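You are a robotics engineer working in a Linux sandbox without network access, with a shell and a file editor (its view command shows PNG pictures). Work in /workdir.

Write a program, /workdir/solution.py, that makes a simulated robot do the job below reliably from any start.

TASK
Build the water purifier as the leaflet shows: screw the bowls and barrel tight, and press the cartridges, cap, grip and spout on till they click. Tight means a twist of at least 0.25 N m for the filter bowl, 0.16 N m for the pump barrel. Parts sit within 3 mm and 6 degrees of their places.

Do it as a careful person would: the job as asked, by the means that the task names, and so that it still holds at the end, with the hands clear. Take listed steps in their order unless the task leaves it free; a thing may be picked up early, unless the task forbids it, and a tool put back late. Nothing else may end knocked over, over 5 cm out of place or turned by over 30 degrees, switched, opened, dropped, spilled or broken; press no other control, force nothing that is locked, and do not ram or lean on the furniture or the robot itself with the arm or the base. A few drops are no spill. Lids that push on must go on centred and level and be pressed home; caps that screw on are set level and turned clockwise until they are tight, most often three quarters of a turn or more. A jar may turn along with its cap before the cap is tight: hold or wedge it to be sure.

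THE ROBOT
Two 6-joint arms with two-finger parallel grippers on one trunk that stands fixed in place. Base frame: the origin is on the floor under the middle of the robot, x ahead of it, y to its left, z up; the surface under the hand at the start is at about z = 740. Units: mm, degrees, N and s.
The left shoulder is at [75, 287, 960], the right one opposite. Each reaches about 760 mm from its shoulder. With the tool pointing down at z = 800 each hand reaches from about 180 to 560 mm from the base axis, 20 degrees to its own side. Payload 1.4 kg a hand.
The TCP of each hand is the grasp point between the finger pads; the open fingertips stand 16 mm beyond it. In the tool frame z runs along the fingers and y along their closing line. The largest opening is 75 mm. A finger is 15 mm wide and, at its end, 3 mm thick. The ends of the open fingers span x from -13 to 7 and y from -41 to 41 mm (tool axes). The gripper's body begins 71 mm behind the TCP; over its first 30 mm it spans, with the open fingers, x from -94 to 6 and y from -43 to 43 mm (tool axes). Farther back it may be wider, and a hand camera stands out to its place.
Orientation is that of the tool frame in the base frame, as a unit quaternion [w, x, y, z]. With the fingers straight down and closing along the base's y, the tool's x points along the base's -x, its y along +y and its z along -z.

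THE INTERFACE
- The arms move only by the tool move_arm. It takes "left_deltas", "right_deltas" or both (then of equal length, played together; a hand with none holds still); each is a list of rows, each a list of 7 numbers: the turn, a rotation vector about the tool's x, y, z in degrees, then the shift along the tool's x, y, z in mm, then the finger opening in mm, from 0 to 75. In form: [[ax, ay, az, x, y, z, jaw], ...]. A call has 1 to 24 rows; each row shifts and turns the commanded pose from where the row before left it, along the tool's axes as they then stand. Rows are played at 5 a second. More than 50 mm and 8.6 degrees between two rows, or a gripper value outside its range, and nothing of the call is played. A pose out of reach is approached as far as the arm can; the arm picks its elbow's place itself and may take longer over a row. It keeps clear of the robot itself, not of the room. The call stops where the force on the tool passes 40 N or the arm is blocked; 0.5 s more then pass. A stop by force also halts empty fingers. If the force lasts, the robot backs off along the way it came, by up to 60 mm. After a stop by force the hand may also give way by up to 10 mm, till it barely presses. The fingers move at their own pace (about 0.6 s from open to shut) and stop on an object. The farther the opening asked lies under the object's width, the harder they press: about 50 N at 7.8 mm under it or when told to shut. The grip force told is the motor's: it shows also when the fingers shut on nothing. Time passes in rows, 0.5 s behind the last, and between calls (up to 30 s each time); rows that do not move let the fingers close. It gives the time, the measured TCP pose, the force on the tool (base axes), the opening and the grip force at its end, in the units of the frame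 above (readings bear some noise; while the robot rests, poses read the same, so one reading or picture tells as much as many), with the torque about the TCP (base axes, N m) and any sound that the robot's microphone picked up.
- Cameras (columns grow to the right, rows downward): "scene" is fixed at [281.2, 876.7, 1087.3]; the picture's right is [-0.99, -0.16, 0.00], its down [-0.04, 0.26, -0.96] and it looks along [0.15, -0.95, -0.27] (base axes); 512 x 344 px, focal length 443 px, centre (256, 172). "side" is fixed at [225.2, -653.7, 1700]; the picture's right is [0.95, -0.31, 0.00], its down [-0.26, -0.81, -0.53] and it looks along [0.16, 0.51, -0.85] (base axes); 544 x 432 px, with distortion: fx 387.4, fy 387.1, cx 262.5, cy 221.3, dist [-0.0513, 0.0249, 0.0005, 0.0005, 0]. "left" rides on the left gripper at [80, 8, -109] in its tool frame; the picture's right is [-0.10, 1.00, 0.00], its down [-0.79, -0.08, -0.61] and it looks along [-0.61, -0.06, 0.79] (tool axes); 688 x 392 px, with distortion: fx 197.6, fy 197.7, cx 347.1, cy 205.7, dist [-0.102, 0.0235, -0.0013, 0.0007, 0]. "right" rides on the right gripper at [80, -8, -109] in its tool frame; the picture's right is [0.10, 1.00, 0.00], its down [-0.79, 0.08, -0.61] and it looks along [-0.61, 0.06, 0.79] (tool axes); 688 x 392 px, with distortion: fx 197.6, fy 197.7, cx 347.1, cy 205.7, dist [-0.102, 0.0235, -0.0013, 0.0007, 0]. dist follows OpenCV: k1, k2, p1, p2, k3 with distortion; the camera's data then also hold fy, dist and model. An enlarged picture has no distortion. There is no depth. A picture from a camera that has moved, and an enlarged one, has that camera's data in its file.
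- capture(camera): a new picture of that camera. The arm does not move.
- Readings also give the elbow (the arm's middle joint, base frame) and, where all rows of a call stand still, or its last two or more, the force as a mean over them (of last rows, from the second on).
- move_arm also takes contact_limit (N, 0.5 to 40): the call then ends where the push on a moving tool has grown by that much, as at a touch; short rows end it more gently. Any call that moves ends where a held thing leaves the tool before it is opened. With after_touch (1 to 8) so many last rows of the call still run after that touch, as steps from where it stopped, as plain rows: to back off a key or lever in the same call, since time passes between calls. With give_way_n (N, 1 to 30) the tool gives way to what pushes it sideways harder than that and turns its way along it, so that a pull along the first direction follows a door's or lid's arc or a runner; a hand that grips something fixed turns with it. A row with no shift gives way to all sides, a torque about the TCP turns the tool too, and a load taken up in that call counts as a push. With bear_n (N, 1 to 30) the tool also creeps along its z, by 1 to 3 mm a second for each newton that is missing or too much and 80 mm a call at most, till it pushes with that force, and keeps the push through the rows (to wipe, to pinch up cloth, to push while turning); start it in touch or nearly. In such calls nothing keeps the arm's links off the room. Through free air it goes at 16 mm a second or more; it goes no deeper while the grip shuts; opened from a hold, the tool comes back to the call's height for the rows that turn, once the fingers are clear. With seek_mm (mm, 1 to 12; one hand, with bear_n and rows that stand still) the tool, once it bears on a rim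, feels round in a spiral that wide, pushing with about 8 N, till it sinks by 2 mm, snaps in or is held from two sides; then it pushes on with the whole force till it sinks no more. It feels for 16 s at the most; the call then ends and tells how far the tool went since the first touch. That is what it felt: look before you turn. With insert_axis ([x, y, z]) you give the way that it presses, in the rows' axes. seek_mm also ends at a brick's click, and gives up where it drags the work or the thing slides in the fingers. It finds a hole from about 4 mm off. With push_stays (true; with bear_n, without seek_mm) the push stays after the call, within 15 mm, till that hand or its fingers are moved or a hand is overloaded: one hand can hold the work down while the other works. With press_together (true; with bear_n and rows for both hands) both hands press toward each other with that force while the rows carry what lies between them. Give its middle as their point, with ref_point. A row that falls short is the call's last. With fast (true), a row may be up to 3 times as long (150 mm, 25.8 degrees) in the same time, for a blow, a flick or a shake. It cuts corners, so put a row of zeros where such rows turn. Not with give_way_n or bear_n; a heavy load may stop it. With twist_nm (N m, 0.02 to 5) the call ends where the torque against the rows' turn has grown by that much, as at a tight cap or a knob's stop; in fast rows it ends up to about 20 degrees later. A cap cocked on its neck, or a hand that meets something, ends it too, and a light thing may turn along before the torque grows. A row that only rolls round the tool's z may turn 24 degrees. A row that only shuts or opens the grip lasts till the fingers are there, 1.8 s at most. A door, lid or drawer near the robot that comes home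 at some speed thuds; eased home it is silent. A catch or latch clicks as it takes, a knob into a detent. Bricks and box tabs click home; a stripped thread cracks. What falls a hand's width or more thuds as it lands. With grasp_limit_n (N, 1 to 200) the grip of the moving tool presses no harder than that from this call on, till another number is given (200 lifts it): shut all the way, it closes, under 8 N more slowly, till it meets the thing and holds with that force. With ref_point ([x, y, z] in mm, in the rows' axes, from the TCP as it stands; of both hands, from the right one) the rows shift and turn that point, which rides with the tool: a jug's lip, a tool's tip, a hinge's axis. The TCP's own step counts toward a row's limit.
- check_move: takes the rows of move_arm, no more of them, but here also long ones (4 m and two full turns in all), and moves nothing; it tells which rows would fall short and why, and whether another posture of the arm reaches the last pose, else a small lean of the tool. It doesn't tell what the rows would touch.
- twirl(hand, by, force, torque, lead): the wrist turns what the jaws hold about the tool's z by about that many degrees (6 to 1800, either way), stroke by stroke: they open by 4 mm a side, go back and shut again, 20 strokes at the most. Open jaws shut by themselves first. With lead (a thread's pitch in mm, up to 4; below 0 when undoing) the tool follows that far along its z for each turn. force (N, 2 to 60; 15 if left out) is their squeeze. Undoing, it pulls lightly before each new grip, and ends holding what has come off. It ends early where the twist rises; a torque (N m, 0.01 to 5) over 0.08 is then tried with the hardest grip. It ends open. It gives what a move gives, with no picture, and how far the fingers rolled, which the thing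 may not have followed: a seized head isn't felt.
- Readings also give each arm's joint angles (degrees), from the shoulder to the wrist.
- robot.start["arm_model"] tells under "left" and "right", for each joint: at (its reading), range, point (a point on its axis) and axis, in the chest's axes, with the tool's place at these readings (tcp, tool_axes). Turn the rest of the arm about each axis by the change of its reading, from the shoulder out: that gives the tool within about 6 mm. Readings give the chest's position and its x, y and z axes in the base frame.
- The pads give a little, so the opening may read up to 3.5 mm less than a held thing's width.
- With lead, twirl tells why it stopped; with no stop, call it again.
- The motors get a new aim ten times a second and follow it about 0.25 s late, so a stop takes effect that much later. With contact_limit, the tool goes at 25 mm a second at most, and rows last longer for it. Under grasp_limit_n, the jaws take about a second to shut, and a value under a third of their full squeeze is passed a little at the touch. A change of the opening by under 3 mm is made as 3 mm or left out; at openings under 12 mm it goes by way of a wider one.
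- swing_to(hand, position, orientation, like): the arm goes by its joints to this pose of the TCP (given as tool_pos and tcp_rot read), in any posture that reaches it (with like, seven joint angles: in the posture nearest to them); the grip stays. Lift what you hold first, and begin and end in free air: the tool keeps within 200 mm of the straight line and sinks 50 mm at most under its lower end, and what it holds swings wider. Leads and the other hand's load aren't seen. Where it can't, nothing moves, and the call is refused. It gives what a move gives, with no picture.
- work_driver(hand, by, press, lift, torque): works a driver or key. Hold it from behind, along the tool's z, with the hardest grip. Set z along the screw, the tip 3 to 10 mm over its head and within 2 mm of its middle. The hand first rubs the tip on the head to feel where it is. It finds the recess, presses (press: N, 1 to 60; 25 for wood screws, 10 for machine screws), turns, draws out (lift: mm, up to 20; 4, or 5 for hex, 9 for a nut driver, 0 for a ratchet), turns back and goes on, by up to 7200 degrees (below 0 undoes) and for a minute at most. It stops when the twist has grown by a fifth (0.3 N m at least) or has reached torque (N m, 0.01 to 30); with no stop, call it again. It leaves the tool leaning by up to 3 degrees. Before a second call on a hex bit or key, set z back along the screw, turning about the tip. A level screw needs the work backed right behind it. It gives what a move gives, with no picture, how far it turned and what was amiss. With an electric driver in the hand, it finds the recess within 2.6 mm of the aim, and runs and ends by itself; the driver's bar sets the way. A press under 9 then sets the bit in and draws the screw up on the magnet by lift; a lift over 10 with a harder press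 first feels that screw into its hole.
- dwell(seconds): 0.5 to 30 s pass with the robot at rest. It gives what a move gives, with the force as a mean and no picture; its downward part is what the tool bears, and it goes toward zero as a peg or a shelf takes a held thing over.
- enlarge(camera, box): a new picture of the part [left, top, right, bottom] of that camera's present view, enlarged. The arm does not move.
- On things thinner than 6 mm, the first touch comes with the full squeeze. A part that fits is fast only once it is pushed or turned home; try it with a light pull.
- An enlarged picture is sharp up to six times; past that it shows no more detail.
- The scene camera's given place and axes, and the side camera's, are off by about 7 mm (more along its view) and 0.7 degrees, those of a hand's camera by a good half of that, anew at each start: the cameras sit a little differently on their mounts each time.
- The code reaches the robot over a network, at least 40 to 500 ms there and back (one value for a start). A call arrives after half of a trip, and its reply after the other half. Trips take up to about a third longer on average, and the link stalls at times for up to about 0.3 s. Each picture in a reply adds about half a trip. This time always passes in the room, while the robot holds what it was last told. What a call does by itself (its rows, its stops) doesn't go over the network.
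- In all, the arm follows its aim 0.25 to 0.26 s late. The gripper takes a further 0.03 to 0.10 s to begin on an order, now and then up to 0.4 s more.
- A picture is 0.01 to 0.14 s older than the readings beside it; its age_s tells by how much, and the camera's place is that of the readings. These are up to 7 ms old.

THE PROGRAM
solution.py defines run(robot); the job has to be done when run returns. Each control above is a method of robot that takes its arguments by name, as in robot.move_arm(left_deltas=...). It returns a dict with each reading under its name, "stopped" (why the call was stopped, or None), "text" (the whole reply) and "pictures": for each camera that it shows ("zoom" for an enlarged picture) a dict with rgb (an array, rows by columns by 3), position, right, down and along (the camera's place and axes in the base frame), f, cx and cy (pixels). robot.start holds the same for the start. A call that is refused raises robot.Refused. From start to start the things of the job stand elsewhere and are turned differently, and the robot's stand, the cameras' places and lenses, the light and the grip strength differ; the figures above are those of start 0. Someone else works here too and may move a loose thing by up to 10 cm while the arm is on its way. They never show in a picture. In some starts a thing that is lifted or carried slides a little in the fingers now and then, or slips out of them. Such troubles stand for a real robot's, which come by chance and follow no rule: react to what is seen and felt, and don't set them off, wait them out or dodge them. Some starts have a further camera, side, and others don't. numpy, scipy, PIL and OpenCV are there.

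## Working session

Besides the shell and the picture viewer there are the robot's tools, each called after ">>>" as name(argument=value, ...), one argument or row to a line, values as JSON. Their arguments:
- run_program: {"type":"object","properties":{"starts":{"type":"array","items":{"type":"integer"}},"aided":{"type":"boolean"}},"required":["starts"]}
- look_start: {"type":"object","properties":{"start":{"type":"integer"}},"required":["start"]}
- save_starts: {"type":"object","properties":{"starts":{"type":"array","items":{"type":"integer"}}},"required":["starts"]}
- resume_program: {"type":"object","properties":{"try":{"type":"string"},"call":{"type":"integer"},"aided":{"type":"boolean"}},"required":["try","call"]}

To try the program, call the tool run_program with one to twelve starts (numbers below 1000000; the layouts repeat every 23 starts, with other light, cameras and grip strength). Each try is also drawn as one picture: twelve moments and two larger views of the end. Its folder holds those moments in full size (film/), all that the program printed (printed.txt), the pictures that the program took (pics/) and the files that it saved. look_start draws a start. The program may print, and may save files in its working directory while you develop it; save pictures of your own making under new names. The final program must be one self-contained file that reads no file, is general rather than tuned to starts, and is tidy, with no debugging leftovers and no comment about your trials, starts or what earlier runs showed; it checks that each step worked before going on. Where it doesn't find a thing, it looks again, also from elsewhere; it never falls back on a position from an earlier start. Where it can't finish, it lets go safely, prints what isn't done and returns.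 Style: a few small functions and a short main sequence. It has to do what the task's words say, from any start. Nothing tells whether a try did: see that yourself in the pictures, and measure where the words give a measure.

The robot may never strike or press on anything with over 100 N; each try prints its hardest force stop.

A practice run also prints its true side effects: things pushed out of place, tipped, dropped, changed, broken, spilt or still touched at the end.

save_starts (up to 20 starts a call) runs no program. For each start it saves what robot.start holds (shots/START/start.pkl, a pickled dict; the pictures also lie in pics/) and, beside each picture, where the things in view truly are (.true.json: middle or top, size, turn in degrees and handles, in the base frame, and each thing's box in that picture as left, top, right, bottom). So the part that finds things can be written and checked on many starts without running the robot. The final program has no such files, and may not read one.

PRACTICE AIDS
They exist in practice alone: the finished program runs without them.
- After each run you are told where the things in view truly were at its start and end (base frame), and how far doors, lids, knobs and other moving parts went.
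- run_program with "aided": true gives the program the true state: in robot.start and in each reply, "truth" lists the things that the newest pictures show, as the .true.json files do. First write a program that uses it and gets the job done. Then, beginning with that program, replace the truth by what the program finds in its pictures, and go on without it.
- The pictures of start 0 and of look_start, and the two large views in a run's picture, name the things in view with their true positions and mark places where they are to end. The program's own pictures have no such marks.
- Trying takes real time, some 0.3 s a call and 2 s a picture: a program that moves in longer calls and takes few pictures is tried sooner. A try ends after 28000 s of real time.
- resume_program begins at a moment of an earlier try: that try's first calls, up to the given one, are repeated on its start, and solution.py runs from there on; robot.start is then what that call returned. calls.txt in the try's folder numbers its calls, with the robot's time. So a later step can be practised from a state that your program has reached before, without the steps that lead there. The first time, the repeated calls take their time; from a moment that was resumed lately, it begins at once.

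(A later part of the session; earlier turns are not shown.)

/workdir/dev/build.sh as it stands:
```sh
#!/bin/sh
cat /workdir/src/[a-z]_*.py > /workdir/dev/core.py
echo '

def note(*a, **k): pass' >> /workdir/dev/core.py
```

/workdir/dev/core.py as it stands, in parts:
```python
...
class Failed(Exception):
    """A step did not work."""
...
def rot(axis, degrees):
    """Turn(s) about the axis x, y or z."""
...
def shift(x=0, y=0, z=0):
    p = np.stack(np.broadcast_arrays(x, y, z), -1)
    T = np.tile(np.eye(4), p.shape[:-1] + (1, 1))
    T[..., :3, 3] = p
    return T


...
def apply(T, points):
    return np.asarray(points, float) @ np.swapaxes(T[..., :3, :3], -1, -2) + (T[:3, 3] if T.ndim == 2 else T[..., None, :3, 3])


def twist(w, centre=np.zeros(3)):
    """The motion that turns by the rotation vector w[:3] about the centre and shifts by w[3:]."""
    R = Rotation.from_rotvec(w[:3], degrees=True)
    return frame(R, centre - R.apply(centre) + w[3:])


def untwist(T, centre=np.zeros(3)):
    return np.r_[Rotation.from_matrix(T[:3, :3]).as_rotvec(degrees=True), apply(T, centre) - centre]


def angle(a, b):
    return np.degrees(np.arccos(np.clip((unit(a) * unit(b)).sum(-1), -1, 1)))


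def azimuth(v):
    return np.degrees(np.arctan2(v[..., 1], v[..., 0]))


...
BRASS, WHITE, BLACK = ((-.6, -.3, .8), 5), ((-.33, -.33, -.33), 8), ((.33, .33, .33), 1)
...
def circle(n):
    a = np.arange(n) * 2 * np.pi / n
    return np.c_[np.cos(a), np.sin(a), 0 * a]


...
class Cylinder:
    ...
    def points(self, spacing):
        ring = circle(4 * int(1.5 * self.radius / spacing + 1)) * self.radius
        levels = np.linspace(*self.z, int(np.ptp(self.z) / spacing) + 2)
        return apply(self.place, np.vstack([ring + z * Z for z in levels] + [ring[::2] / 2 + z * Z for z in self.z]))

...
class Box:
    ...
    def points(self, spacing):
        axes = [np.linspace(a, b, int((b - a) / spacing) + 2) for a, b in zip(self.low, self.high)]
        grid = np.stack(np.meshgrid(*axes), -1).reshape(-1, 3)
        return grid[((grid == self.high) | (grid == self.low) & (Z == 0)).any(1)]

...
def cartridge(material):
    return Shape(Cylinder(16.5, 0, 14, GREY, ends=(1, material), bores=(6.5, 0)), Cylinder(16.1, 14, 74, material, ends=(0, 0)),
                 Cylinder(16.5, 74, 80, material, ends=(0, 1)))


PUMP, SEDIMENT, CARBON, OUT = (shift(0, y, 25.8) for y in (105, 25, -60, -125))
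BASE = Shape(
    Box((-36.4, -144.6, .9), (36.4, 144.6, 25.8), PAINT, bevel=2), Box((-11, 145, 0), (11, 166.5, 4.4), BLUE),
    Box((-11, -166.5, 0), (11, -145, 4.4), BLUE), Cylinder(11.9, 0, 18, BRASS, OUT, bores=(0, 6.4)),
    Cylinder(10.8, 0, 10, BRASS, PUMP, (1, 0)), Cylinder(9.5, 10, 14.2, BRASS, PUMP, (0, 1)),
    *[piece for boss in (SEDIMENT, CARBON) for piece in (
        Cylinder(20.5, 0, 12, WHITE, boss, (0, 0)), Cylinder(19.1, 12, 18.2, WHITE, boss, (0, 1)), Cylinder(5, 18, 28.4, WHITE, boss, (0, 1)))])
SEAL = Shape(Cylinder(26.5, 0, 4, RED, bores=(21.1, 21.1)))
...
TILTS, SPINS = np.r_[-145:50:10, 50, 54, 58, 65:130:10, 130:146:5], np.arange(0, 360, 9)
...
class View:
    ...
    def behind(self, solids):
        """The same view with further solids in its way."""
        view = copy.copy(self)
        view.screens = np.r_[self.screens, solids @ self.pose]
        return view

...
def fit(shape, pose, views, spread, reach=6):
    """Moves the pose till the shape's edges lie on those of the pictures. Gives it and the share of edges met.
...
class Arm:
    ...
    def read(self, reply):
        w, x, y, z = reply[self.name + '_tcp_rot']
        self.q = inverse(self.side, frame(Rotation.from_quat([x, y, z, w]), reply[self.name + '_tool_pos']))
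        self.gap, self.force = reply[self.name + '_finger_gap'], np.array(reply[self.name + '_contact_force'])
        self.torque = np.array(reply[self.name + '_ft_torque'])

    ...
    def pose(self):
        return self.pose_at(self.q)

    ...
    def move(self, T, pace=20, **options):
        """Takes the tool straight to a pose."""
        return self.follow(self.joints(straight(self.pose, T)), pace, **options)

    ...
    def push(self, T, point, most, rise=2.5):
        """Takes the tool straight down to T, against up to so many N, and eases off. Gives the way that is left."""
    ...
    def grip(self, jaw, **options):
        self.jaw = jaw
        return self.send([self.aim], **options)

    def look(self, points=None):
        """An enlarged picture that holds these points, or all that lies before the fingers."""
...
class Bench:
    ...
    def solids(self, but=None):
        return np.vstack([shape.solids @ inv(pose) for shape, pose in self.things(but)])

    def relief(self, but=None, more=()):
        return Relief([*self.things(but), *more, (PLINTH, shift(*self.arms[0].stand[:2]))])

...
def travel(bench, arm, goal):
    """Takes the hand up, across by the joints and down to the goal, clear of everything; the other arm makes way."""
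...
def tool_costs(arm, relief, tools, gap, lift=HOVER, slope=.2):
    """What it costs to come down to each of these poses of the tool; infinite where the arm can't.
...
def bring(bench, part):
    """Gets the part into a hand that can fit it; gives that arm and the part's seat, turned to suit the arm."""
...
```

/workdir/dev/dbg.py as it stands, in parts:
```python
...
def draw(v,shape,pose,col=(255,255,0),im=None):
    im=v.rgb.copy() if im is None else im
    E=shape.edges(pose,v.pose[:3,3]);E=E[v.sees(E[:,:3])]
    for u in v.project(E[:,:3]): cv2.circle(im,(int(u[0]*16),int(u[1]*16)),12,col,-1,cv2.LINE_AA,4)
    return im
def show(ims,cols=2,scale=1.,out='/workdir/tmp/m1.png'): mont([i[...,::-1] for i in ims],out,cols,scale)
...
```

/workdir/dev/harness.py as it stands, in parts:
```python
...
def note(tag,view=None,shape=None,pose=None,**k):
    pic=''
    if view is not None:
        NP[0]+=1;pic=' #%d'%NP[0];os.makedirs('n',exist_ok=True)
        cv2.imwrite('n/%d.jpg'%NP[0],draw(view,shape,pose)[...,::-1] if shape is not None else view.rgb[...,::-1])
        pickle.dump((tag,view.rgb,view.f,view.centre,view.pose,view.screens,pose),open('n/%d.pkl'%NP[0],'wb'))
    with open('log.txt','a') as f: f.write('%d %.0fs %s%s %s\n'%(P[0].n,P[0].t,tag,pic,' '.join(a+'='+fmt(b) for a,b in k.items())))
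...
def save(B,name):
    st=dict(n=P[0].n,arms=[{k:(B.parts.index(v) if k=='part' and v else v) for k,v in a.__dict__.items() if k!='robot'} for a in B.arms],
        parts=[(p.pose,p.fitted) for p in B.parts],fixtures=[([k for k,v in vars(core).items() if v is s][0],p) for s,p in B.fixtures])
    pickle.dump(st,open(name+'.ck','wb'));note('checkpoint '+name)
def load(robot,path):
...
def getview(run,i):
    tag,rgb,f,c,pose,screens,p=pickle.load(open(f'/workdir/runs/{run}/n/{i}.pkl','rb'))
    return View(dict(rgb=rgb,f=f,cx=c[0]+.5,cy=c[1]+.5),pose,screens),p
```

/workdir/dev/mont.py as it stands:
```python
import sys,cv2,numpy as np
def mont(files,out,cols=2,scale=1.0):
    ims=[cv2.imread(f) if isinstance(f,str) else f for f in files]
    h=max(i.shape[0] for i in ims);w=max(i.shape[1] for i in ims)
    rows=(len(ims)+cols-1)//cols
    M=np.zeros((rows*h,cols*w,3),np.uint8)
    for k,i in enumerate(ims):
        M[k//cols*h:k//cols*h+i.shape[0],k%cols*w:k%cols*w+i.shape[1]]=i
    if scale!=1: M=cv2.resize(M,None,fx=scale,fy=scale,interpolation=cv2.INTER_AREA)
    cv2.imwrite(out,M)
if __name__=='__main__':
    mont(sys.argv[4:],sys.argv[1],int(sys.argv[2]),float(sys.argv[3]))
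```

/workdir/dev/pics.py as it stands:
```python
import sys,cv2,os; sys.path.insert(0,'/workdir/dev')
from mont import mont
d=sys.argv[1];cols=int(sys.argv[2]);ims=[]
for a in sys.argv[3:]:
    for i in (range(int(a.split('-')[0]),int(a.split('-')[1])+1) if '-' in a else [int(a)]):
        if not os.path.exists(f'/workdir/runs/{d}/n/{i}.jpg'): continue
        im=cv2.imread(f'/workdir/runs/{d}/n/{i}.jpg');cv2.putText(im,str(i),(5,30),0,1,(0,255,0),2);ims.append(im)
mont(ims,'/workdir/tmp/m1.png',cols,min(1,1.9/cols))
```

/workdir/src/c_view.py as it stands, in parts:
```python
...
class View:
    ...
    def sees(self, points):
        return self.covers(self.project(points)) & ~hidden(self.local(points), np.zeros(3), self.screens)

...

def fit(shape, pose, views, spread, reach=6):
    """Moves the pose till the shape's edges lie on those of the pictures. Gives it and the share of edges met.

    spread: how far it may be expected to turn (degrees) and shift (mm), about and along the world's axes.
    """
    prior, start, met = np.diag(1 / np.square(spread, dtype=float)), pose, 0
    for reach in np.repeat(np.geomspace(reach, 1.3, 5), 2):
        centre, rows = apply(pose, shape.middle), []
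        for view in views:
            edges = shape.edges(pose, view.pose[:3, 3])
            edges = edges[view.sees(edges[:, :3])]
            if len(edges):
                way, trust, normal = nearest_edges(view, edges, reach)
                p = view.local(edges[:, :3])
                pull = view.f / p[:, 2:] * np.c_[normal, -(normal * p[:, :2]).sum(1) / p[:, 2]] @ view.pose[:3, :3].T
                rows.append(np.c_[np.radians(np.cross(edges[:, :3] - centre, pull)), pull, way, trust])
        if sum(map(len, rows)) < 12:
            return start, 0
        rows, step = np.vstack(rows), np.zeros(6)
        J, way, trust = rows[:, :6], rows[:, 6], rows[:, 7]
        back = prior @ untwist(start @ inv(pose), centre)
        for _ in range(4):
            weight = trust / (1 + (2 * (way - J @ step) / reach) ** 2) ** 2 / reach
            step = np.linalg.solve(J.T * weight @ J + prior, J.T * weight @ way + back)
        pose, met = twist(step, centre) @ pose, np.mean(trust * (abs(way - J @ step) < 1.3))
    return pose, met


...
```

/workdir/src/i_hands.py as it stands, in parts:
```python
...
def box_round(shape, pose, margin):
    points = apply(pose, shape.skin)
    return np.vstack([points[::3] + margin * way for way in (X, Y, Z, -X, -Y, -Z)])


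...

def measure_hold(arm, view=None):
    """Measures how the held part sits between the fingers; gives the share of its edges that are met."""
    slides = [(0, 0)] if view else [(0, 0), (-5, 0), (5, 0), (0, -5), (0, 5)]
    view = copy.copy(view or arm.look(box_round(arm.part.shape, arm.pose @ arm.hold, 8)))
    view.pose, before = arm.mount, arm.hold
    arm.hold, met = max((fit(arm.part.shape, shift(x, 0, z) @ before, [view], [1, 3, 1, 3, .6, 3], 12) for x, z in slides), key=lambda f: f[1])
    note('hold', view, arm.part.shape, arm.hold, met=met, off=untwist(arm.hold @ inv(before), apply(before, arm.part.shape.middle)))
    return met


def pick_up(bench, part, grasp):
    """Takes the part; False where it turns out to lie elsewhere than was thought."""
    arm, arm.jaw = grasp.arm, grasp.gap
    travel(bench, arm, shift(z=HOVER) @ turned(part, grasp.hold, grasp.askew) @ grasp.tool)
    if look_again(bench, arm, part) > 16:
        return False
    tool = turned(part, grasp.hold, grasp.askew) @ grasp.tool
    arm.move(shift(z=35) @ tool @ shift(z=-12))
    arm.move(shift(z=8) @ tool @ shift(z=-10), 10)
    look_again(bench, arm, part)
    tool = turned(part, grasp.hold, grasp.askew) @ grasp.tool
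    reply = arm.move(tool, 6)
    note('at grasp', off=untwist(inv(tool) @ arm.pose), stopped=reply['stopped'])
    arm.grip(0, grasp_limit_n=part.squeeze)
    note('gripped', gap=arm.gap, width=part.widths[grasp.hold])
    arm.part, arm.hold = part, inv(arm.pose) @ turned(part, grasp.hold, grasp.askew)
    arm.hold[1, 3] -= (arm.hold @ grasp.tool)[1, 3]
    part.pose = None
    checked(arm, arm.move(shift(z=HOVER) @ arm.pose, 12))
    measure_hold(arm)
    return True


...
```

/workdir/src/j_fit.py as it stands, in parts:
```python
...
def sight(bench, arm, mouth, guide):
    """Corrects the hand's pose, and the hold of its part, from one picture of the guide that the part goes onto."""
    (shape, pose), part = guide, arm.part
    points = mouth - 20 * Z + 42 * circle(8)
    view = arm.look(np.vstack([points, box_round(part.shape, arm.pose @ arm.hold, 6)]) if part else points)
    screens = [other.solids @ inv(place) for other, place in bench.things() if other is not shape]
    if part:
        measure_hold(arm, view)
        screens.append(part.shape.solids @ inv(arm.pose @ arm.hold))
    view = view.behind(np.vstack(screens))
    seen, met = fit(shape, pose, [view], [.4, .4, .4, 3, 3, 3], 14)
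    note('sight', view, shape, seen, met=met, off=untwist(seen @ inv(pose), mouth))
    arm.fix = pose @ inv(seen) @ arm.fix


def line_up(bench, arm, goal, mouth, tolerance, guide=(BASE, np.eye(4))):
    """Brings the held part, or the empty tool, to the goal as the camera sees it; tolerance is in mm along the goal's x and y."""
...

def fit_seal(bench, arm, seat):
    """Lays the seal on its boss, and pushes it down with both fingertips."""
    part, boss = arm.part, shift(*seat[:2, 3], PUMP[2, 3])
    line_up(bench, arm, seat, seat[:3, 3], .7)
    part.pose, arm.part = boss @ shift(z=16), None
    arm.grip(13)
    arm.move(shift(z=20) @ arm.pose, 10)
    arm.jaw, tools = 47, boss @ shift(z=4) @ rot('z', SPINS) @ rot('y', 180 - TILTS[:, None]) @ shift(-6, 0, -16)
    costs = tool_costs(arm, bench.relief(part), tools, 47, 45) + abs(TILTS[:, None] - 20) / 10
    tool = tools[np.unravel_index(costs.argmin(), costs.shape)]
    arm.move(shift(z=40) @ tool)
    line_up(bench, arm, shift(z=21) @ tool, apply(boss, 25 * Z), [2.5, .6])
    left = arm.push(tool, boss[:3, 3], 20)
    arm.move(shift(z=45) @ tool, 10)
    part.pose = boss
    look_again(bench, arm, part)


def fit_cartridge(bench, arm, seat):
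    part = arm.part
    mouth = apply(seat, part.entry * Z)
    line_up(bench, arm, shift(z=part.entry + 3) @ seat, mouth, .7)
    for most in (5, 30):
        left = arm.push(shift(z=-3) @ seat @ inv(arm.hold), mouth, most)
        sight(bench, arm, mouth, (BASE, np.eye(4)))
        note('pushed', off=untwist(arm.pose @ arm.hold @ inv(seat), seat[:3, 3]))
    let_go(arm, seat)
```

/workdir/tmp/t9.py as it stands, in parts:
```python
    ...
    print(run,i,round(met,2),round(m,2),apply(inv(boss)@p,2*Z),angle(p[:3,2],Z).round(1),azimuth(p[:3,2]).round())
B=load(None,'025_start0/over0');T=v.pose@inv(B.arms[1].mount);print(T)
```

View /workdir/tmp/m1.png

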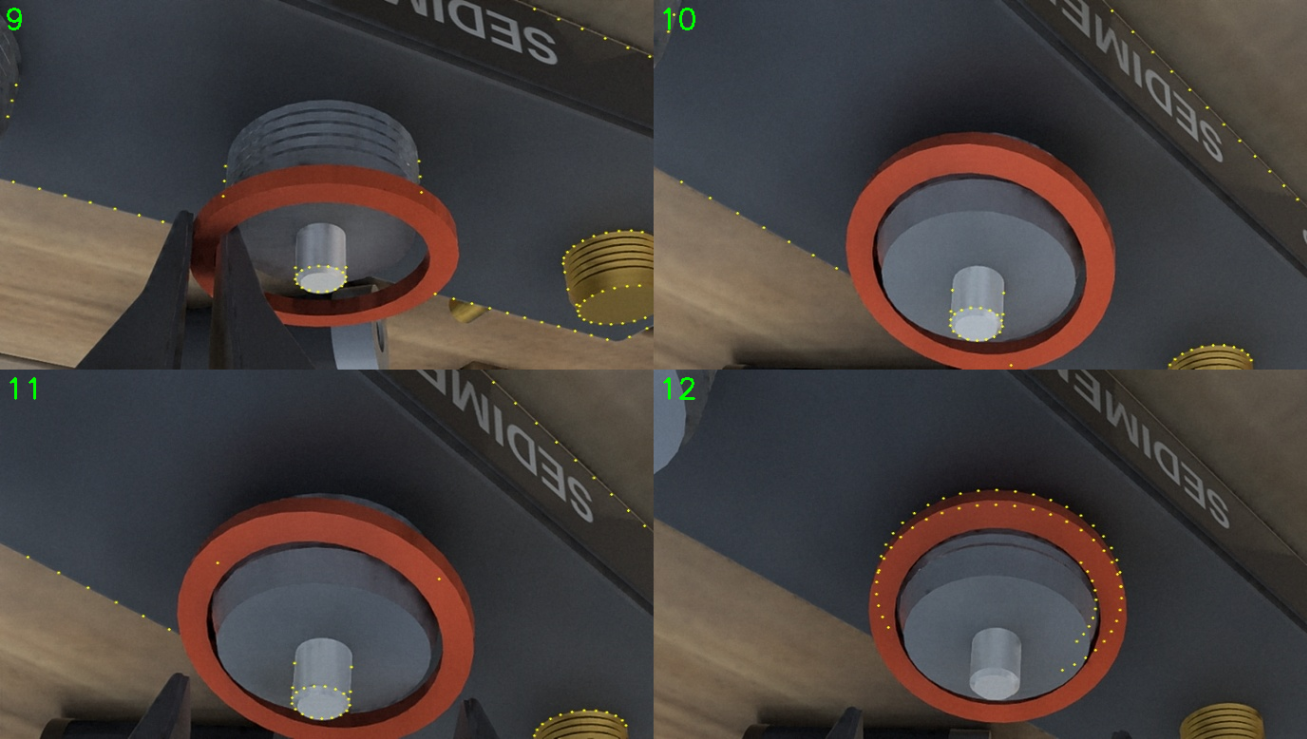

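```bash
cd /workdir && python3 - <<'EOF'
p='src/j_fit.py';s=open(p).read()
s=s.replace("""    view = view.behind(np.vstack(screens))
    seen, met = fit(shape, pose, [view], [.4, .4, .4, 3, 3, 3], 14)
    note('sight', view, shape, seen, met=met, off=untwist(seen @ inv(pose), mouth))
    arm.fix = pose @ inv(seen) @ arm.fix
""","""    seen, met = fit(shape, pose, [view.behind(np.vstack(screens))], [.4, .4, .4, 3, 3, 3], 14)
    note('sight', view.behind(np.vstack(screens)), shape, seen, met=met, off=untwist(seen @ inv(pose), mouth))
    arm.fix = pose @ inv(seen) @ arm.fix
    view.pose = arm.pose @ arm.mount
    return view
""").replace("points = mouth - 20 * Z + 42 * circle(8)","points = np.vstack([mouth - 20 * Z + 42 * circle(8), mouth + 32 * circle(8)])")
a=s.index("def fit_seal");b=s.index("def fit_cartridge")
s=s[:a]+'''def see_seal(bench, arm, part, boss):
    """Measures how the seal hangs on its boss; gives the height of its highest place over its seat."""
    view = sight(bench, arm, apply(boss, 20 * Z), (BASE, np.eye(4))).behind(BASE.solids)
    guesses = [boss @ shift(z=z) @ rot('z', a) @ rot('x', 14 * (a < 360)) for z in (0, 5, 10, 15) for a in range(0, 361, 90)]
    part.pose, met = max((fit(SEAL, guess, [view], [8, 8, 1, 2, 2, 5], 10) for guess in guesses), key=lambda f: f[1])
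    note('seal', view, SEAL, part.pose, met=met, at=apply(inv(boss) @ part.pose, 2 * Z), tilt=angle(part.pose[:3, 2], Z), az=azimuth(part.pose[:3, 2]))
    if met < .6 or norm((part.pose - boss)[:2, 3]) > 4:
        raise Failed('the seal is not on its boss')
    return apply(inv(boss) @ part.pose, 24 * circle(12))[:, 2].max()


def fit_seal(bench, arm, seat):
    """Lays the seal on its boss, and works it down with both fingertips, one of them on its high side."""
    part, boss = arm.part, shift(*seat[:2, 3], PUMP[2, 3])
    line_up(bench, arm, seat, seat[:3, 3], .7)
    part.pose, arm.part = boss @ shift(z=16), None
    arm.grip(13)
    arm.move(shift(z=25) @ arm.pose, 10)
    for _ in range(7):
        height = see_seal(bench, arm, part, boss)
        if height < 1.5:
            return
        rise = -(rot('z', SPINS)[:, :3, 0] @ part.pose[:3, 2])
        tools = boss @ rot('z', SPINS) @ shift(np.clip(25 * rise, -5, 5), 0, 4) @ rot('y', 180 - TILTS[:, None]) @ shift(-6, 0, -16)
        costs = tool_costs(arm, bench.relief(part), tools, 47, 45) + abs(TILTS[:, None] - 20) / 10 + 40 * abs(rise)
        tool, arm.jaw = tools[np.unravel_index(costs.argmin(), costs.shape)], 47
        arm.move(shift(z=42) @ tool)
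        line_up(bench, arm, shift(z=max(height, 14) + 4) @ tool, apply(boss, 22 * Z), [2.5, .6])
        arm.push(tool, boss[:3, 3], 20, 4)
        arm.move(shift(z=42) @ tool, 10)
    raise Failed('the seal does not go down')


'''+s[b:]
open(p,'w').write(s)
EOF
sh dev/build.sh
cat > solution.py <<'EOF'
import sys; sys.path.insert(0,'/workdir/dev')
from harness import *
@guarded
def run(robot):
    B=load(robot,'025_start0/over0')
    for part in B.parts[:4]:
        if part is B.parts[0]: arm=B.arms[1];seat=shift(z=-22)@arm.pose@arm.hold;seat=part.seat@rot('z',azimuth(seat[:3,0]))
        else:
            arm,seat=bring(B,part)
            travel(B,arm,shift(z=part.entry+18)@seat@inv(arm.hold));save(B,'over%d'%B.parts.index(part))
        (fit_seal if part.name=='seal' else fit_cartridge)(B,arm,seat);part.fitted=True
        save(B,'done%d'%B.parts.index(part))
EOF
```

```text
(no output)
```

>>> resume_program(
  try="025_start0",
  call=95,
)

```text
start 0: the program ran to its end; ended at 382 s after 154 calls; force stops 0; side effects: none; picture: runs/026_start0/film.png
truly, at the start (base frame, mm): bowl seal middle [450.0, -288.0, 752.0], turned -90.0 degrees; bowl seal middle [450.0, -372.0, 752.0], turned -90.0 degrees; pump piston middle [560.0, 210.0, 806.0], turned -90.0 degrees; sediment cartridge middle [383.0, -9.0, 756.0], turned -63.0 degrees; carbon cartridge middle [615.0, 27.0, 756.0], turned -49.0 degrees; filter bowl middle [381.0, -492.0, 767.0], turned 25.0 degrees; filter bowl middle [543.0, -371.0, 767.0], turned 85.0 degrees; pump barrel middle [302.0, 174.0, 756.0], turned -18.0 degrees; barrel cap middle [380.0, 353.0, 747.0], turned 163.0 degrees; pump grip middle [415.0, 178.0, 755.0], turned -10.0 degrees; purifier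 spout middle [672.0, -201.0, 747.0], turned -150.0 degrees
truly, at the end (base frame, mm): bowl seal middle [510.0, -5.0, 768.0], turned -70.0 degrees; bowl seal middle [509.0, -91.0, 768.0], turned -45.0 degrees; pump piston middle [560.0, 210.0, 806.0], turned -90.0 degrees; sediment cartridge middle [417.0, 4.0, 757.0], turned -89.0 degrees; carbon cartridge middle [615.0, 27.0, 756.0], turned -49.0 degrees; filter bowl middle [381.0, -492.0, 767.0], turned 25.0 degrees; filter bowl middle [543.0, -371.0, 767.0], turned 85.0 degrees; pump barrel middle [302.0, 174.0, 756.0], turned -18.0 degrees; barrel cap middle [380.0, 353.0, 747.0], turned 163.0 degrees; pump grip middle [415.0, 178.0, 755.0], turned -10.0 degrees; purifier spout middle [672.0, -201.0, 747.0], turned -150.0 degrees; leaflet middle [871.0, -2.0, 873.0], turned -90.0 degrees
EXC ts.shape[:-1], len(solids), -1).max(-1) < margin).any((-1, -2))
            ~~~~~~~~~~~~~~^^^^^^^^^^^^^^^^^^^^^^^^^^^^^^^^^^^^^
ValueError: cannot reshape array of size 0 into shape (0,272,6,newaxis)
```

```bash
cd /workdir && cut -c1-130 runs/026_start0/log.txt | grep -v ' sight \| hold ' | sed 's/ at=.*read=/ read=/'
```

```text
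97 185s line up off=[-1.0 0.9 0.0 -2.0 -1.2 1.8]
99 188s line up off=[-0.1 0.1 0.1 -0.5 -0.3 -0.4]
102 190s seal #6 met=0.96 at=[-0.5 -0.4 17.1] tilt=7.12 az=-121.76
105 196s line up off=[-0.4 -0.2 -0.4 0.5 -0.1 5.2]
107 199s line up off=[-0.1 0.2 -0.0 -0.2 -1.8 -0.9]
109 201s line up off=[0.4 -0.5 0.3 0.6 0.5 2.0]
111 204s line up off=[-0.1 0.5 -0.3 0.1 0.6 -1.2]
112 205s push F=0 left=16.54 read=[3.1 3.4 2.1]
113 206s push F=0.00 left=16.05 read=[1.2 2.4 3.6]
114 207s push F=3.21 left=13.79 read=[-4.9 -2.3 3.0]
115 208s push F=3.59 left=13.38 read=[2.2 1.5 5.8]
116 209s push F=6.94 left=9.23 read=[-3.4 -2.4 5.8]
117 210s push F=4.30 left=6.87 read=[-5.0 -4.3 5.8]
118 212s push F=4.53 left=7.13 read=[-0.2 -0.9 5.4]
119 213s push F=8.53 left=5.50 read=[0.7 1.1 9.1]
120 214s push F=9.93 left=5.23 read=[2.3 2.2 9.6]
121 215s push F=13.49 left=4.95 read=[-1.6 -0.1 13.7]
122 216s push F=17.03 left=4.77 read=[2.6 2.0 17.1]
123 217s push F=20.00 left=4.30 read=[-1.1 -0.3 19.6]
126 220s seal #12 met=0.90 at=[0.1 -0.5 11.0] tilt=15.74 az=-111.26
129 224s line up off=[-0.3 -0.7 -0.2 1.0 -0.9 10.4]
131 226s line up off=[-0.1 0.4 0.1 -2.4 -0.0 -1.9]
133 229s line up off=[0.3 -0.3 0.2 1.3 0.6 1.1]
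135 231s line up off=[0.0 -0.1 0.0 0.1 0.8 0.0]
137 234s line up off=[-0.1 0.1 0.0 -0.4 0.5 -1.6]
138 235s push F=0 left=18.40 read=[1.9 2.9 1.1]
139 236s push F=4.00 left=17.26 read=[0.2 0.8 3.8]
140 237s push F=6.18 left=16.21 read=[-3.4 -1.7 5.8]
141 238s push F=8.50 left=7.14 read=[3.0 3.1 8.5]
142 239s push F=0.50 left=6.41 read=[3.4 3.2 3.9]
143 240s push F=3.32 left=5.95 read=[-2.9 -1.8 7.6]
144 241s push F=6.59 left=6.19 read=[-1.5 -1.5 9.9]
145 242s push F=10.59 left=5.71 read=[1.4 1.3 11.4]
146 243s push F=13.81 left=2.04 read=[-3.2 -2.0 14.4]
147 244s push F=11.94 left=1.82 read=[3.1 2.4 15.3]
148 245s push F=15.59 left=2.03 read=[0.0 1.4 17.4]
149 247s push F=19.59 left=1.73 read=[-1.9 -0.3 21.7]
150 248s push F=20.00 left=0.02 read=[1.4 1.1 22.6]
151 249s push F=20.00 left=0.02 read=[1.9 2.8 22.9]
154 252s seal #19 met=0.92 at=[-1.0 0.3 2.7] tilt=0.33 az=-102.11
154 252s checkpoint done0 
154 252s grasp part=seal cost=12.02 arm=right hold=1 askew=0 gap=19.40 tilt=25.00
156 258s look_again #20 score=0.95 off=[-0.2 -0.0 0.1 3.3 -1.1 0.1]
159 261s look_again #21 score=0.95 off=[-0.1 0.1 0.0 -0.4 1.6 -0.2]
160 263s at grasp off=[-0.3 0.5 -0.0 3.4 -0.3 -0.3] stopped=None
161 265s gripped gap=5.40 width=5.40
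164 270s checkpoint over1 
166 272s line up off=[3.2 -3.2 0.0 -0.8 0.0 1.2]
168 275s line up off=[0.2 -0.2 0.2 0.9 1.0 0.5]
170 278s line up off=[0.0 0.1 -0.0 0.1 -0.5 0.1]
173 281s seal #30 met=0.97 at=[0.4 -0.4 14.4] tilt=11.18 az=-138.71
177 290s line up off=[-0.0 -0.7 -0.8 -0.8 0.1 6.0]
179 293s line up off=[0.3 0.0 -0.1 -0.0 -1.2 -1.1]
181 295s line up off=[-0.3 0.1 0.1 -0.0 0.3 -1.7]
182 296s push F=0 left=19.56 read=[-0.4 -0.5 -0.2]
183 297s push F=4.00 left=17.72 read=[-4.2 -1.5 4.4]
184 298s push F=5.05 left=16.31 read=[-3.5 -1.0 4.7]
185 299s push F=6.80 left=13.76 read=[-0.2 1.4 6.5]
186 300s push F=6.72 left=13.54 read=[-0.4 0.2 7.9]
187 301s push F=10.37 left=13.23 read=[-2.8 -1.4 10.2]
188 302s push F=13.86 left=6.21 read=[-1.6 -0.9 12.1]
189 304s push F=6.63 left=5.49 read=[-2.1 0.0 9.2]
190 305s push F=9.48 left=5.42 read=[-1.6 -1.1 10.8]
191 306s push F=13.37 left=1.64 read=[1.6 1.6 14.7]
192 307s push F=11.33 left=1.33 read=[-1.1 0.0 14.0]
193 308s push F=14.84 left=1.63 read=[2.8 1.4 16.8]
194 309s push F=18.84 left=1.75 read=[0.0 0.0 21.1]
195 310s push F=20.00 left=1.73 read=[-1.4 -0.5 21.7]
198 313s seal #35 met=0.91 at=[-1.1 -0.6 2.3] tilt=0.29 az=-174.20
198 313s checkpoint done1 
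198 313s grasp part=sediment cartridge cost=12.31 arm=right hold=1 askew=0 gap=46.50 tilt=65.00
200 321s look_again #36 score=0.74 off=[0.0 0.0 0.2 2.1 1.1 1.4]
203 324s look_again #37 score=0.79 off=[-0.0 -0.0 -0.1 -2.4 1.0 0.1]
204 326s at grasp off=[0.4 0.2 0.5 -1.6 -2.4 -0.8] stopped=None
205 326s gripped gap=32.10 width=32.50
208 334s checkpoint over2 
210 336s line up off=[-0.1 -0.6 0.3 -2.5 -0.5 6.0]
212 339s line up off=[1.2 -2.3 0.1 0.6 -0.0 -1.7]
214 342s line up off=[-0.2 0.2 0.1 0.7 -0.6 -0.2]
216 344s line up off=[0.9 -0.1 0.0 3.0 1.0 -0.3]
218 347s line up off=[-0.4 -0.6 -0.3 4.1 -0.3 -0.0]
220 349s line up off=[-0.6 -0.3 0.0 3.8 -0.5 -2.1]
222 352s line up off=[-0.2 0.4 0.2 2.7 0.6 -0.5]
224 354s line up off=[0.0 1.2 -0.0 -0.5 0.3 -0.6]
225 356s push F=0 left=12.62 read=[0.3 0.5 0.6]
226 357s push F=0.00 left=10.83 read=[-1.4 0.2 1.6]
227 358s push F=0.70 left=11.06 read=[-1.1 -1.8 1.9]
228 359s push F=3.20 left=11.63 read=[0.0 -0.7 3.7]
229 360s push F=5.00 left=11.66 read=[-1.3 -0.1 6.5]
231 362s pushed off=[1.1 0.3 -0.0 4.0 3.7 8.2]
232 363s push F=0 left=10.74 read=[1.0 0.7 1.3]
233 364s push F=2.05 left=11.06 read=[-0.8 0.3 3.2]
234 365s push F=4.55 left=11.24 read=[-0.2 0.7 6.4]
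235 366s push F=7.05 left=11.68 read=[-0.2 0.1 8.4]
236 368s push F=9.55 left=10.81 read=[-1.1 -0.6 12.7]
237 369s push F=11.18 left=11.08 read=[-0.5 0.1 13.8]
238 370s push F=13.68 left=11.39 read=[-1.3 -0.6 15.5]
239 371s push F=16.18 left=10.49 read=[-1.1 -1.5 18.5]
240 372s push F=17.77 left=9.74 read=[-0.6 0.9 21.3]
241 373s push F=19.52 left=6.97 read=[-1.1 1.0 21.7]
242 374s push F=19.26 left=5.04 read=[-1.3 -0.1 21.7]
243 375s push F=19.83 left=4.77 read=[-1.4 -0.7 22.8]
244 376s push F=22.05 left=4.92 read=[-1.2 0.3 24.8]
245 378s ! stopped=stopped in row 3 (right hand): the arm was blocked; the commanded pose is now the measured one sound=[]
245 378s push F=24.55 left=25.61 read=[-2.3 -1.5 -0.3]
247 379s pushed off=[0.5 -0.2 -0.2 5.3 0.5 7.2]
249 382s checkpoint done2 
249 382s EXC       ~~~~~^^^^^^^^
  File "/workdir/dev/core.py", line 1099, in bring
    grasp = plan.first_grasp(bench.arms, plan.relief)
  File "/workdir/dev/core.py", line 994, in first_grasp
    costs[near] += np.where(within(apply(inv(tools[near]) @ part.pose, part.shape.skin), hand_solids(gap), 2.5), np.inf, 0)
                            ~~~~~~^^^^^^^^^^^^^^^^^^^^^^^^^^^^^^^^^^^^^^^^^^^^^^^^^^^^^^^^^^^^^^^^^^^^^^^^^^^^^
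  File "/workdir/dev/core.py", line 267, in within
    return (depths.reshape(*points.shape[:-1], len(solids), -1).max(-1) < margin).any((-1, -2))
            ~~~~~~~~~~~~~~^^^^^^^^^^^^^^^^^^^^^^^^^^^^^^^^^^^^^
ValueError: cannot reshape array of size 0 into shape (0,272,6,newaxis)
 
```

```bash
cd /workdir && awk '$1>=206 && $1<=249' runs/026_start0/log.txt | grep ' sight \| hold ' | cut -c1-100; python3 dev/pics.py 026_start0 3 38 40 44 48 54 56 55 57 58
```

```text
207 328s hold #38 met=0.75 off=[-0.8 -0.9 1.6 0.1 1.6 0.7]
210 336s hold #39 met=0.36 off=[-0.2 -0.2 0.4 0.1 -0.2 -3.1]
210 336s sight #40 met=0.73 off=[0.3 0.1 -0.4 1.7 -1.4 0.4]
212 339s hold #41 met=0.41 off=[-0.2 -2.2 0.5 0.5 -0.1 0.6]
212 339s sight #42 met=0.73 off=[-0.1 0.0 -0.1 0.0 0.0 -0.0]
214 342s hold #43 met=0.45 off=[-0.1 -0.2 0.1 -0.1 -0.1 -0.3]
214 342s sight #44 met=0.73 off=[-0.0 -0.0 0.0 -0.1 0.2 0.3]
216 344s hold #45 met=0.28 off=[-0.3 0.1 0.5 -0.4 -0.5 2.7]
216 344s sight #46 met=0.73 off=[0.0 0.0 -0.0 0.2 0.1 -0.2]
218 347s hold #47 met=0.51 off=[0.1 -0.1 -0.2 -0.3 -0.2 2.5]
218 347s sight #48 met=0.72 off=[-0.1 -0.0 -0.0 -0.4 -0.2 -0.1]
220 349s hold #49 met=0.44 off=[0.3 -0.7 -0.5 -0.1 0.2 2.9]
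220 349s sight #50 met=0.74 off=[0.0 -0.0 -0.0 0.3 -0.2 0.1]
222 352s hold #51 met=0.53 off=[0.1 0.5 -0.3 -0.2 0.2 1.6]
222 352s sight #52 met=0.75 off=[-0.0 0.0 0.0 0.0 0.2 -0.4]
224 354s hold #53 met=0.54 off=[0.0 1.2 -0.1 -0.1 0.1 0.4]
224 354s sight #54 met=0.74 off=[-0.0 0.0 -0.0 -0.3 -0.1 0.3]
231 362s hold #55 met=0.50 off=[0.1 0.9 -0.2 -0.1 0.1 0.7]
231 362s sight #56 met=0.76 off=[-0.0 -0.0 0.1 -0.4 0.6 0.2]
247 379s hold #57 met=0.50 off=[0.2 0.7 -0.4 -0.2 -0.1 1.3]
247 379s sight #58 met=0.75 off=[-0.0 0.1 0.2 -0.2 0.7 -0.3]
```

View /workdir/tmp/m1.png

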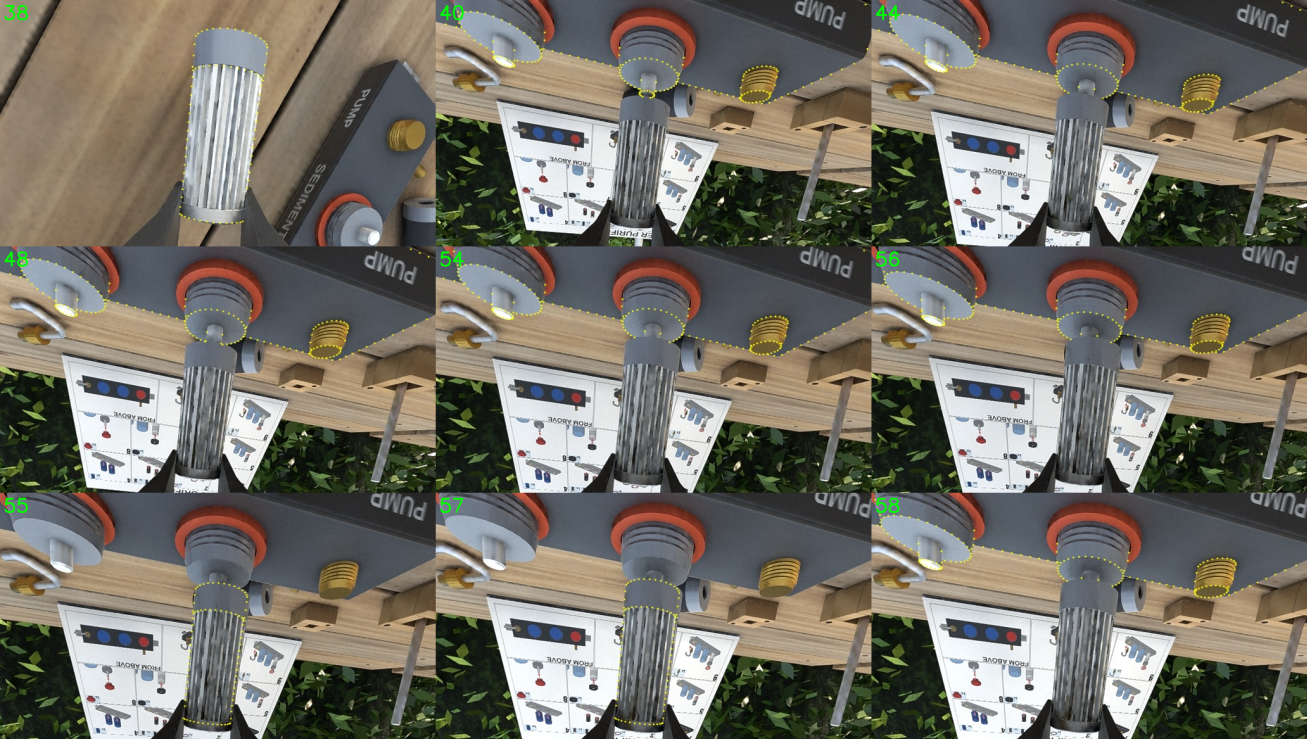

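```bash
cd /workdir && cat > tmp/t9.py <<'EOF'
import sys; sys.path.insert(0,'/workdir/dev')
from harness import *
S=cartridge(WHITE)
class Blind:
    def __init__(s,S): s.S=S;s.middle=S.middle
    def edges(s,p,e):
        E=s.S.edges(p,e);E[:,9:]=0;return E
v,ref=getview('026_start0',38);ims=[]
for i in [38]+list(range(39,58,2)):
    v,_=getview('026_start0',i);out=[]
    p,m=fit(Blind(S),ref,[v],[.3,3,.3,3,.2,3],6);w=untwist(inv(ref)@p)
    best=max((fit(Blind(S),shift(x,0,z)@twist([0,a,0,0,0,0])@ref,[v],[.3,3,.3,3,.2,3],8) for x,z,a in [(0,0,0),(-4,0,0),(4,0,0),(0,-4,0),(0,4,0),(0,0,4),(0,0,-4)]),key=lambda f:f[1])
    print(i,round(m,2),w,round(best[1],2),untwist(inv(ref)@best[0]))
    if i in(38,43,53): ims.append(draw(v,S,p)[:,150:540])
print(ref)
show(ims,3,1.5)
EOF
python3 tmp/t9.py
```

```text
38 0.83 [ 0.08  0.06 -0.   -0.09  0.08  0.  ] 0.86 [ 0.1   0.01  0.   -0.09  0.08  0.02]
39 0.82 [-0.17  0.73 -0.02 -0.33 -0.05  0.01] 0.85 [ 0.07 -0.11  0.    0.19  0.08  0.03]
41 0.81 [ 0.04  0.32 -0.01 -0.18  0.03  0.04] 0.83 [ 0.11  0.16 -0.   -0.18  0.03  0.06]
43 0.78 [ 0.03  0.3  -0.01 -0.08  0.08 -0.03] 0.8 [ 0.11  0.05 -0.   -0.04  0.09 -0.01]
45 0.79 [-0.06  0.66 -0.02 -0.27  0.07  0.02] 0.82 [-0.36  1.61 -0.04 -0.76 -0.08  0.03]
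47 0.8 [-0.02  0.46 -0.01 -0.22  0.02 -0.04] 0.82 [ 0.29 -0.53  0.01  0.27  0.14  0.01]
49 0.79 [ 0.01  0.42 -0.01 -0.1   0.08  0.01] 0.81 [ 0.27 -0.48  0.01  0.35  0.18  0.04]
51 0.81 [-0.13  0.59 -0.02 -0.14 -0.03  0.01] 0.82 [-0.08  0.45 -0.01 -0.13 -0.03  0.03]
53 0.8 [ 0.04  0.11 -0.   -0.02 -0.02  0.03] 0.82 [-0.23  0.92 -0.02 -0.44 -0.16  0.02]
55 0.82 [-0.2   0.66 -0.02 -0.28 -0.14  0.05] 0.82 [-0.2   0.66 -0.02 -0.28 -0.14  0.05]
57 0.84 [-0.18  0.31 -0.01  0.03 -0.26  0.08] 0.84 [-0.17  0.28 -0.01  0.02 -0.26  0.07]
[[-0.41 -0.15 -0.9  63.66]
 [-0.3   0.95 -0.03  2.54]
 [ 0.86  0.26 -0.44 42.75]
 [ 0.    0.    0.    1.  ]]
```

View /workdir/tmp/m1.png

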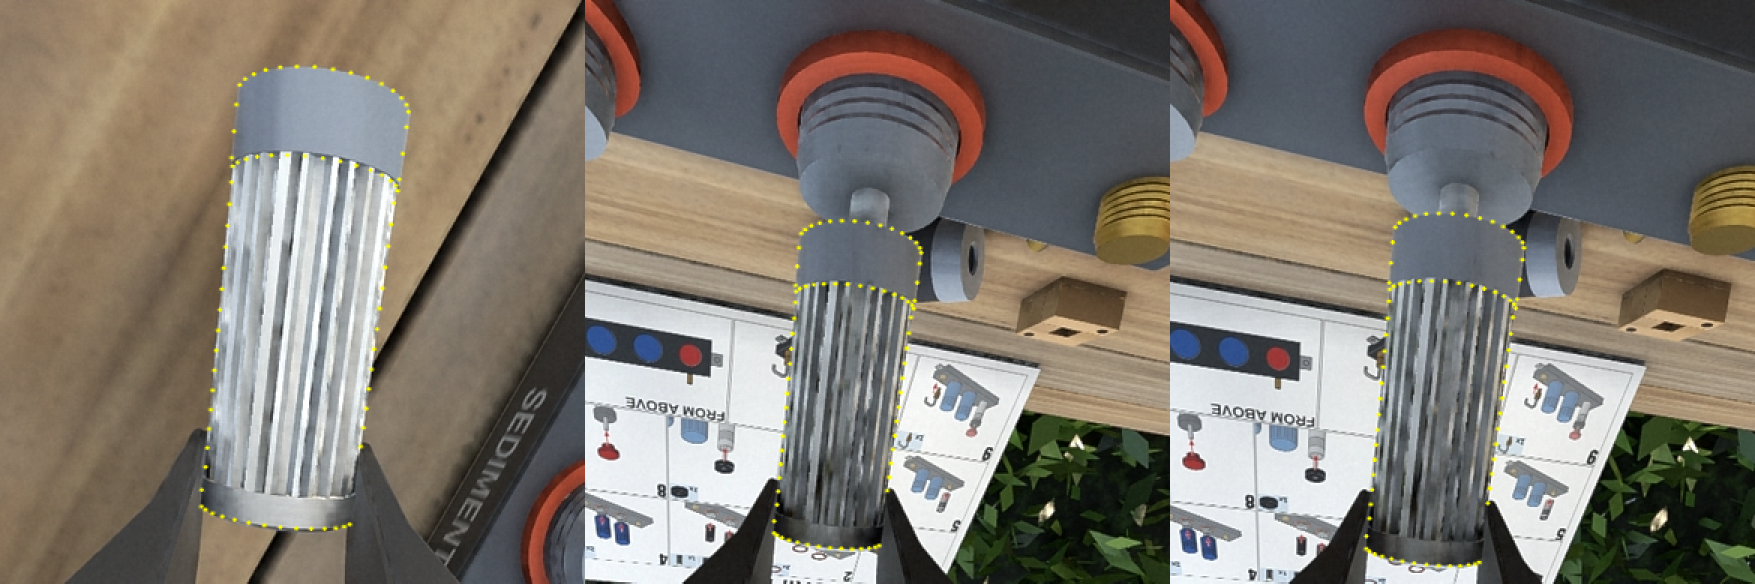

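```bash
cd /workdir && python3 - <<'EOF'
p='src/c_parts.py';s=open(p).read()
s=s.replace("depths.reshape(*points.shape[:-1], len(solids), -1)","depths.reshape(*points.shape[:-1], *solids.shape[:2])")
open(p,'w').write(s)
p='src/c_view.py';s=open(p).read()
s=s.replace("def fit(shape, pose, views, spread, reach=6):","def fit(shape, pose, views, spread, reach=6, colours=True):")
s=s.replace("""    spread: how far it may be expected to turn (degrees) and shift (mm), about and along the world's axes.
""","""    spread: how far it may be expected to turn (degrees) and shift (mm), about and along the world's axes.
    colours: whether the edges have to show the changes of colour that they do against the table.
""")
s=s.replace("            edges = edges[view.sees(edges[:, :3])]\n            if len(edges):\n","            edges = edges[view.sees(edges[:, :3])]\n            edges[:, 9:] *= colours\n            if len(edges):\n")
open(p,'w').write(s)
p='src/i_hands.py';s=open(p).read()
a=s.index("def measure_hold");b=s.index("def pick_up")
s=s[:a]+'''def measure_hold(arm, view=None):
    """Measures how the held part sits between the fingers; gives the share of its edges that are met."""
    view = copy.copy(view or arm.look(box_round(arm.part.shape, arm.pose @ arm.hold, 8)))
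    view.pose, before = arm.mount, arm.hold
    stays = fit(arm.part.shape, before, [view], [.3, 1, .3, .6, .3, .6], 6, False)
    slid = [fit(arm.part.shape, twist([0, turn, 0, x, 0, z]) @ before, [view], [1, 3, 1, 3, .6, 3], 12, False)
            for turn, x, z in ((0, 0, 0), (0, -5, 0), (0, 5, 0), (0, 0, -5), (0, 0, 5), (-7, 0, 0), (7, 0, 0))]
    arm.hold, met = max([(stays[0], stays[1] + .06), *slid], key=lambda f: f[1])
    note('hold', view, arm.part.shape, arm.hold, met=met, off=untwist(arm.hold @ inv(before), apply(before, np.zeros(3))))
    return met


'''+s[b:]
open(p,'w').write(s)
p='src/j_fit.py';s=open(p).read()
s=s.replace("for most in (5, 30):","for most in (5, 22):")
open(p,'w').write(s)
p='dev/harness.py';s=open(p).read()
s+='''
def held_seat(B,arm):
    p=arm.part;return p.seat@rot('z',azimuth((inv(p.seat)@arm.pose@arm.hold)[:3,0])*(not p.keyed))
'''
open(p,'w').write(s)
EOF
sh dev/build.sh
cat > solution.py <<'EOF'
import sys; sys.path.insert(0,'/workdir/dev')
from harness import *
@guarded
def run(robot):
    B=load(robot,'026_start0/over2');arm=B.arms[1]
    for part in B.parts[2:4]:
        if arm.part: seat=held_seat(B,arm)
        else:
            arm,seat=bring(B,part)
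            travel(B,arm,shift(z=part.entry+18)@seat@inv(arm.hold));save(B,'over%d'%B.parts.index(part))
        (fit_seal if part.name=='seal' else fit_cartridge)(B,arm,seat);part.fitted=True
        save(B,'done%d'%B.parts.index(part))
EOF
```

```text
(no output)
```

>>> resume_program(
  try="026_start0",
  call=208,
)

```text
start 0: the program ran to its end; ended at 383 s after 21 calls; force stops 0; side effects: none; picture: runs/027_start0/film.png
truly, at the start (base frame, mm): bowl seal middle [450.0, -288.0, 752.0], turned -90.0 degrees; bowl seal middle [450.0, -372.0, 752.0], turned -90.0 degrees; pump piston middle [560.0, 210.0, 806.0], turned -90.0 degrees; sediment cartridge middle [383.0, -9.0, 756.0], turned -63.0 degrees; carbon cartridge middle [615.0, 27.0, 756.0], turned -49.0 degrees; filter bowl middle [381.0, -492.0, 767.0], turned 25.0 degrees; filter bowl middle [543.0, -371.0, 767.0], turned 85.0 degrees; pump barrel middle [302.0, 174.0, 756.0], turned -18.0 degrees; barrel cap middle [380.0, 353.0, 747.0], turned 163.0 degrees; pump grip middle [415.0, 178.0, 755.0], turned -10.0 degrees; purifier spout middle [672.0, -201.0, 747.0], turned -150.0 degrees
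truly, at the end (base frame, mm): bowl seal middle [510.0, -5.0, 768.0], turned -71.0 degrees; bowl seal middle [510.0, -90.0, 768.0], turned -50.0 degrees; pump piston middle [560.0, 210.0, 806.0], turned -90.0 degrees; sediment cartridge middle [421.0, -6.0, 757.0], turned -99.0 degrees; carbon cartridge middle [615.0, 27.0, 756.0], turned -49.0 degrees; filter bowl middle [381.0, -492.0, 767.0], turned 25.0 degrees; filter bowl middle [543.0, -371.0, 767.0], turned 85.0 degrees; pump barrel middle [302.0, 174.0, 756.0], turned -18.0 degrees; barrel cap middle [380.0, 353.0, 747.0], turned 163.0 degrees; pump grip middle [415.0, 178.0, 755.0], turned -10.0 degrees; purifier spout middle [672.0, -201.0, 747.0], turned -150.0 degrees; leaflet middle [871.0, -2.0, 873.0], turned -90.0 degrees
EXC ^^^^^^^^^^^^^^^^^^^^^^^^^^^^^^^^^^^^^^^^^^^^^^^^^^^
  File "/workdir/dev/core.py", line 1145, in line_up
    raise Failed('the hand could not be lined up')
core.Failed: the hand could not be lined up
```

```bash
cd /workdir && cut -c1-150 runs/027_start0/log.txt | grep -v ' sight ' 
```

```text
210 340s hold #1 met=0.18 off=[0.0 -0.1 -0.0 0.0 0.0 -0.1]
210 340s line up off=[21.4 24.7 -6.3 -64.7 21.6 9.1]
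213 351s hold #3 met=0.21 off=[-0.0 -0.1 0.0 -0.0 -0.0 0.0]
213 351s line up off=[-0.6 9.1 -8.7 -46.7 -21.8 14.4]
215 356s hold #5 met=0.32 off=[0.4 -1.6 -0.7 2.5 -1.4 0.5]
215 356s line up off=[-2.7 -1.1 -7.1 -41.3 -39.1 10.8]
217 360s hold #7 met=0.35 off=[-0.2 -7.9 0.3 -6.8 -0.0 11.5]
217 360s line up off=[0.0 -15.4 -1.9 11.4 -21.7 16.5]
219 365s hold #9 met=0.34 off=[-0.2 -0.4 0.3 -7.5 -0.2 -0.7]
219 365s line up off=[3.5 -5.7 8.3 38.3 28.3 -17.0]
221 369s hold #11 met=0.30 off=[0.2 -1.7 -0.2 6.8 -0.1 4.2]
221 369s line up off=[1.3 1.8 4.8 15.4 17.8 -19.7]
223 373s hold #13 met=0.29 off=[-0.0 2.6 0.0 9.0 0.4 -0.8]
223 373s line up off=[0.1 4.9 -0.7 1.7 0.7 -7.4]
225 376s hold #15 met=0.21 off=[0.0 -0.1 -0.0 0.1 -0.0 0.3]
225 376s line up off=[-0.5 1.6 -2.6 -7.6 -10.0 5.9]
227 380s hold #17 met=0.18 off=[0.0 0.5 -0.1 -0.3 -0.0 -9.4]
227 380s line up off=[-0.0 -0.3 -1.4 -11.4 -6.9 12.9]
229 382s hold #19 met=0.33 off=[0.3 7.8 -0.4 7.8 -0.7 -14.1]
229 382s line up off=[-2.0 7.4 0.0 -27.0 -3.0 2.1]
229 382s EXC Traceback (most recent call last):
  File "/workdir/dev/harness.py", line 48, in run
    try: f(robot)
         ~^^^^^^^
  File "solution.py", line 11, in run
    (fit_seal if part.name=='seal' else fit_cartridge)(B,arm,seat);part.fitted=True
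    ~~~~~~~~~~~~~~~~~~~~~~~~~~~~~~~~~~~~~~~~~~~~~~~~~~^^^^^^^^^^^^
  File "/workdir/dev/core.py", line 1184, in fit_cartridge
    line_up(bench, arm, shift(z=part.entry + 3) @ seat, mouth, .7)
    ~~~~~~~^^^^^^^^^^^^^^^^^^^^^^^^^^^^^^^^^^^^^^^^^^^^^^^^^^^^^^^
  File "/workdir/dev/core.py", line 1145, in line_up
    raise Failed('the hand could not be lined up')
core.Failed: the hand could not be lined up
 
```

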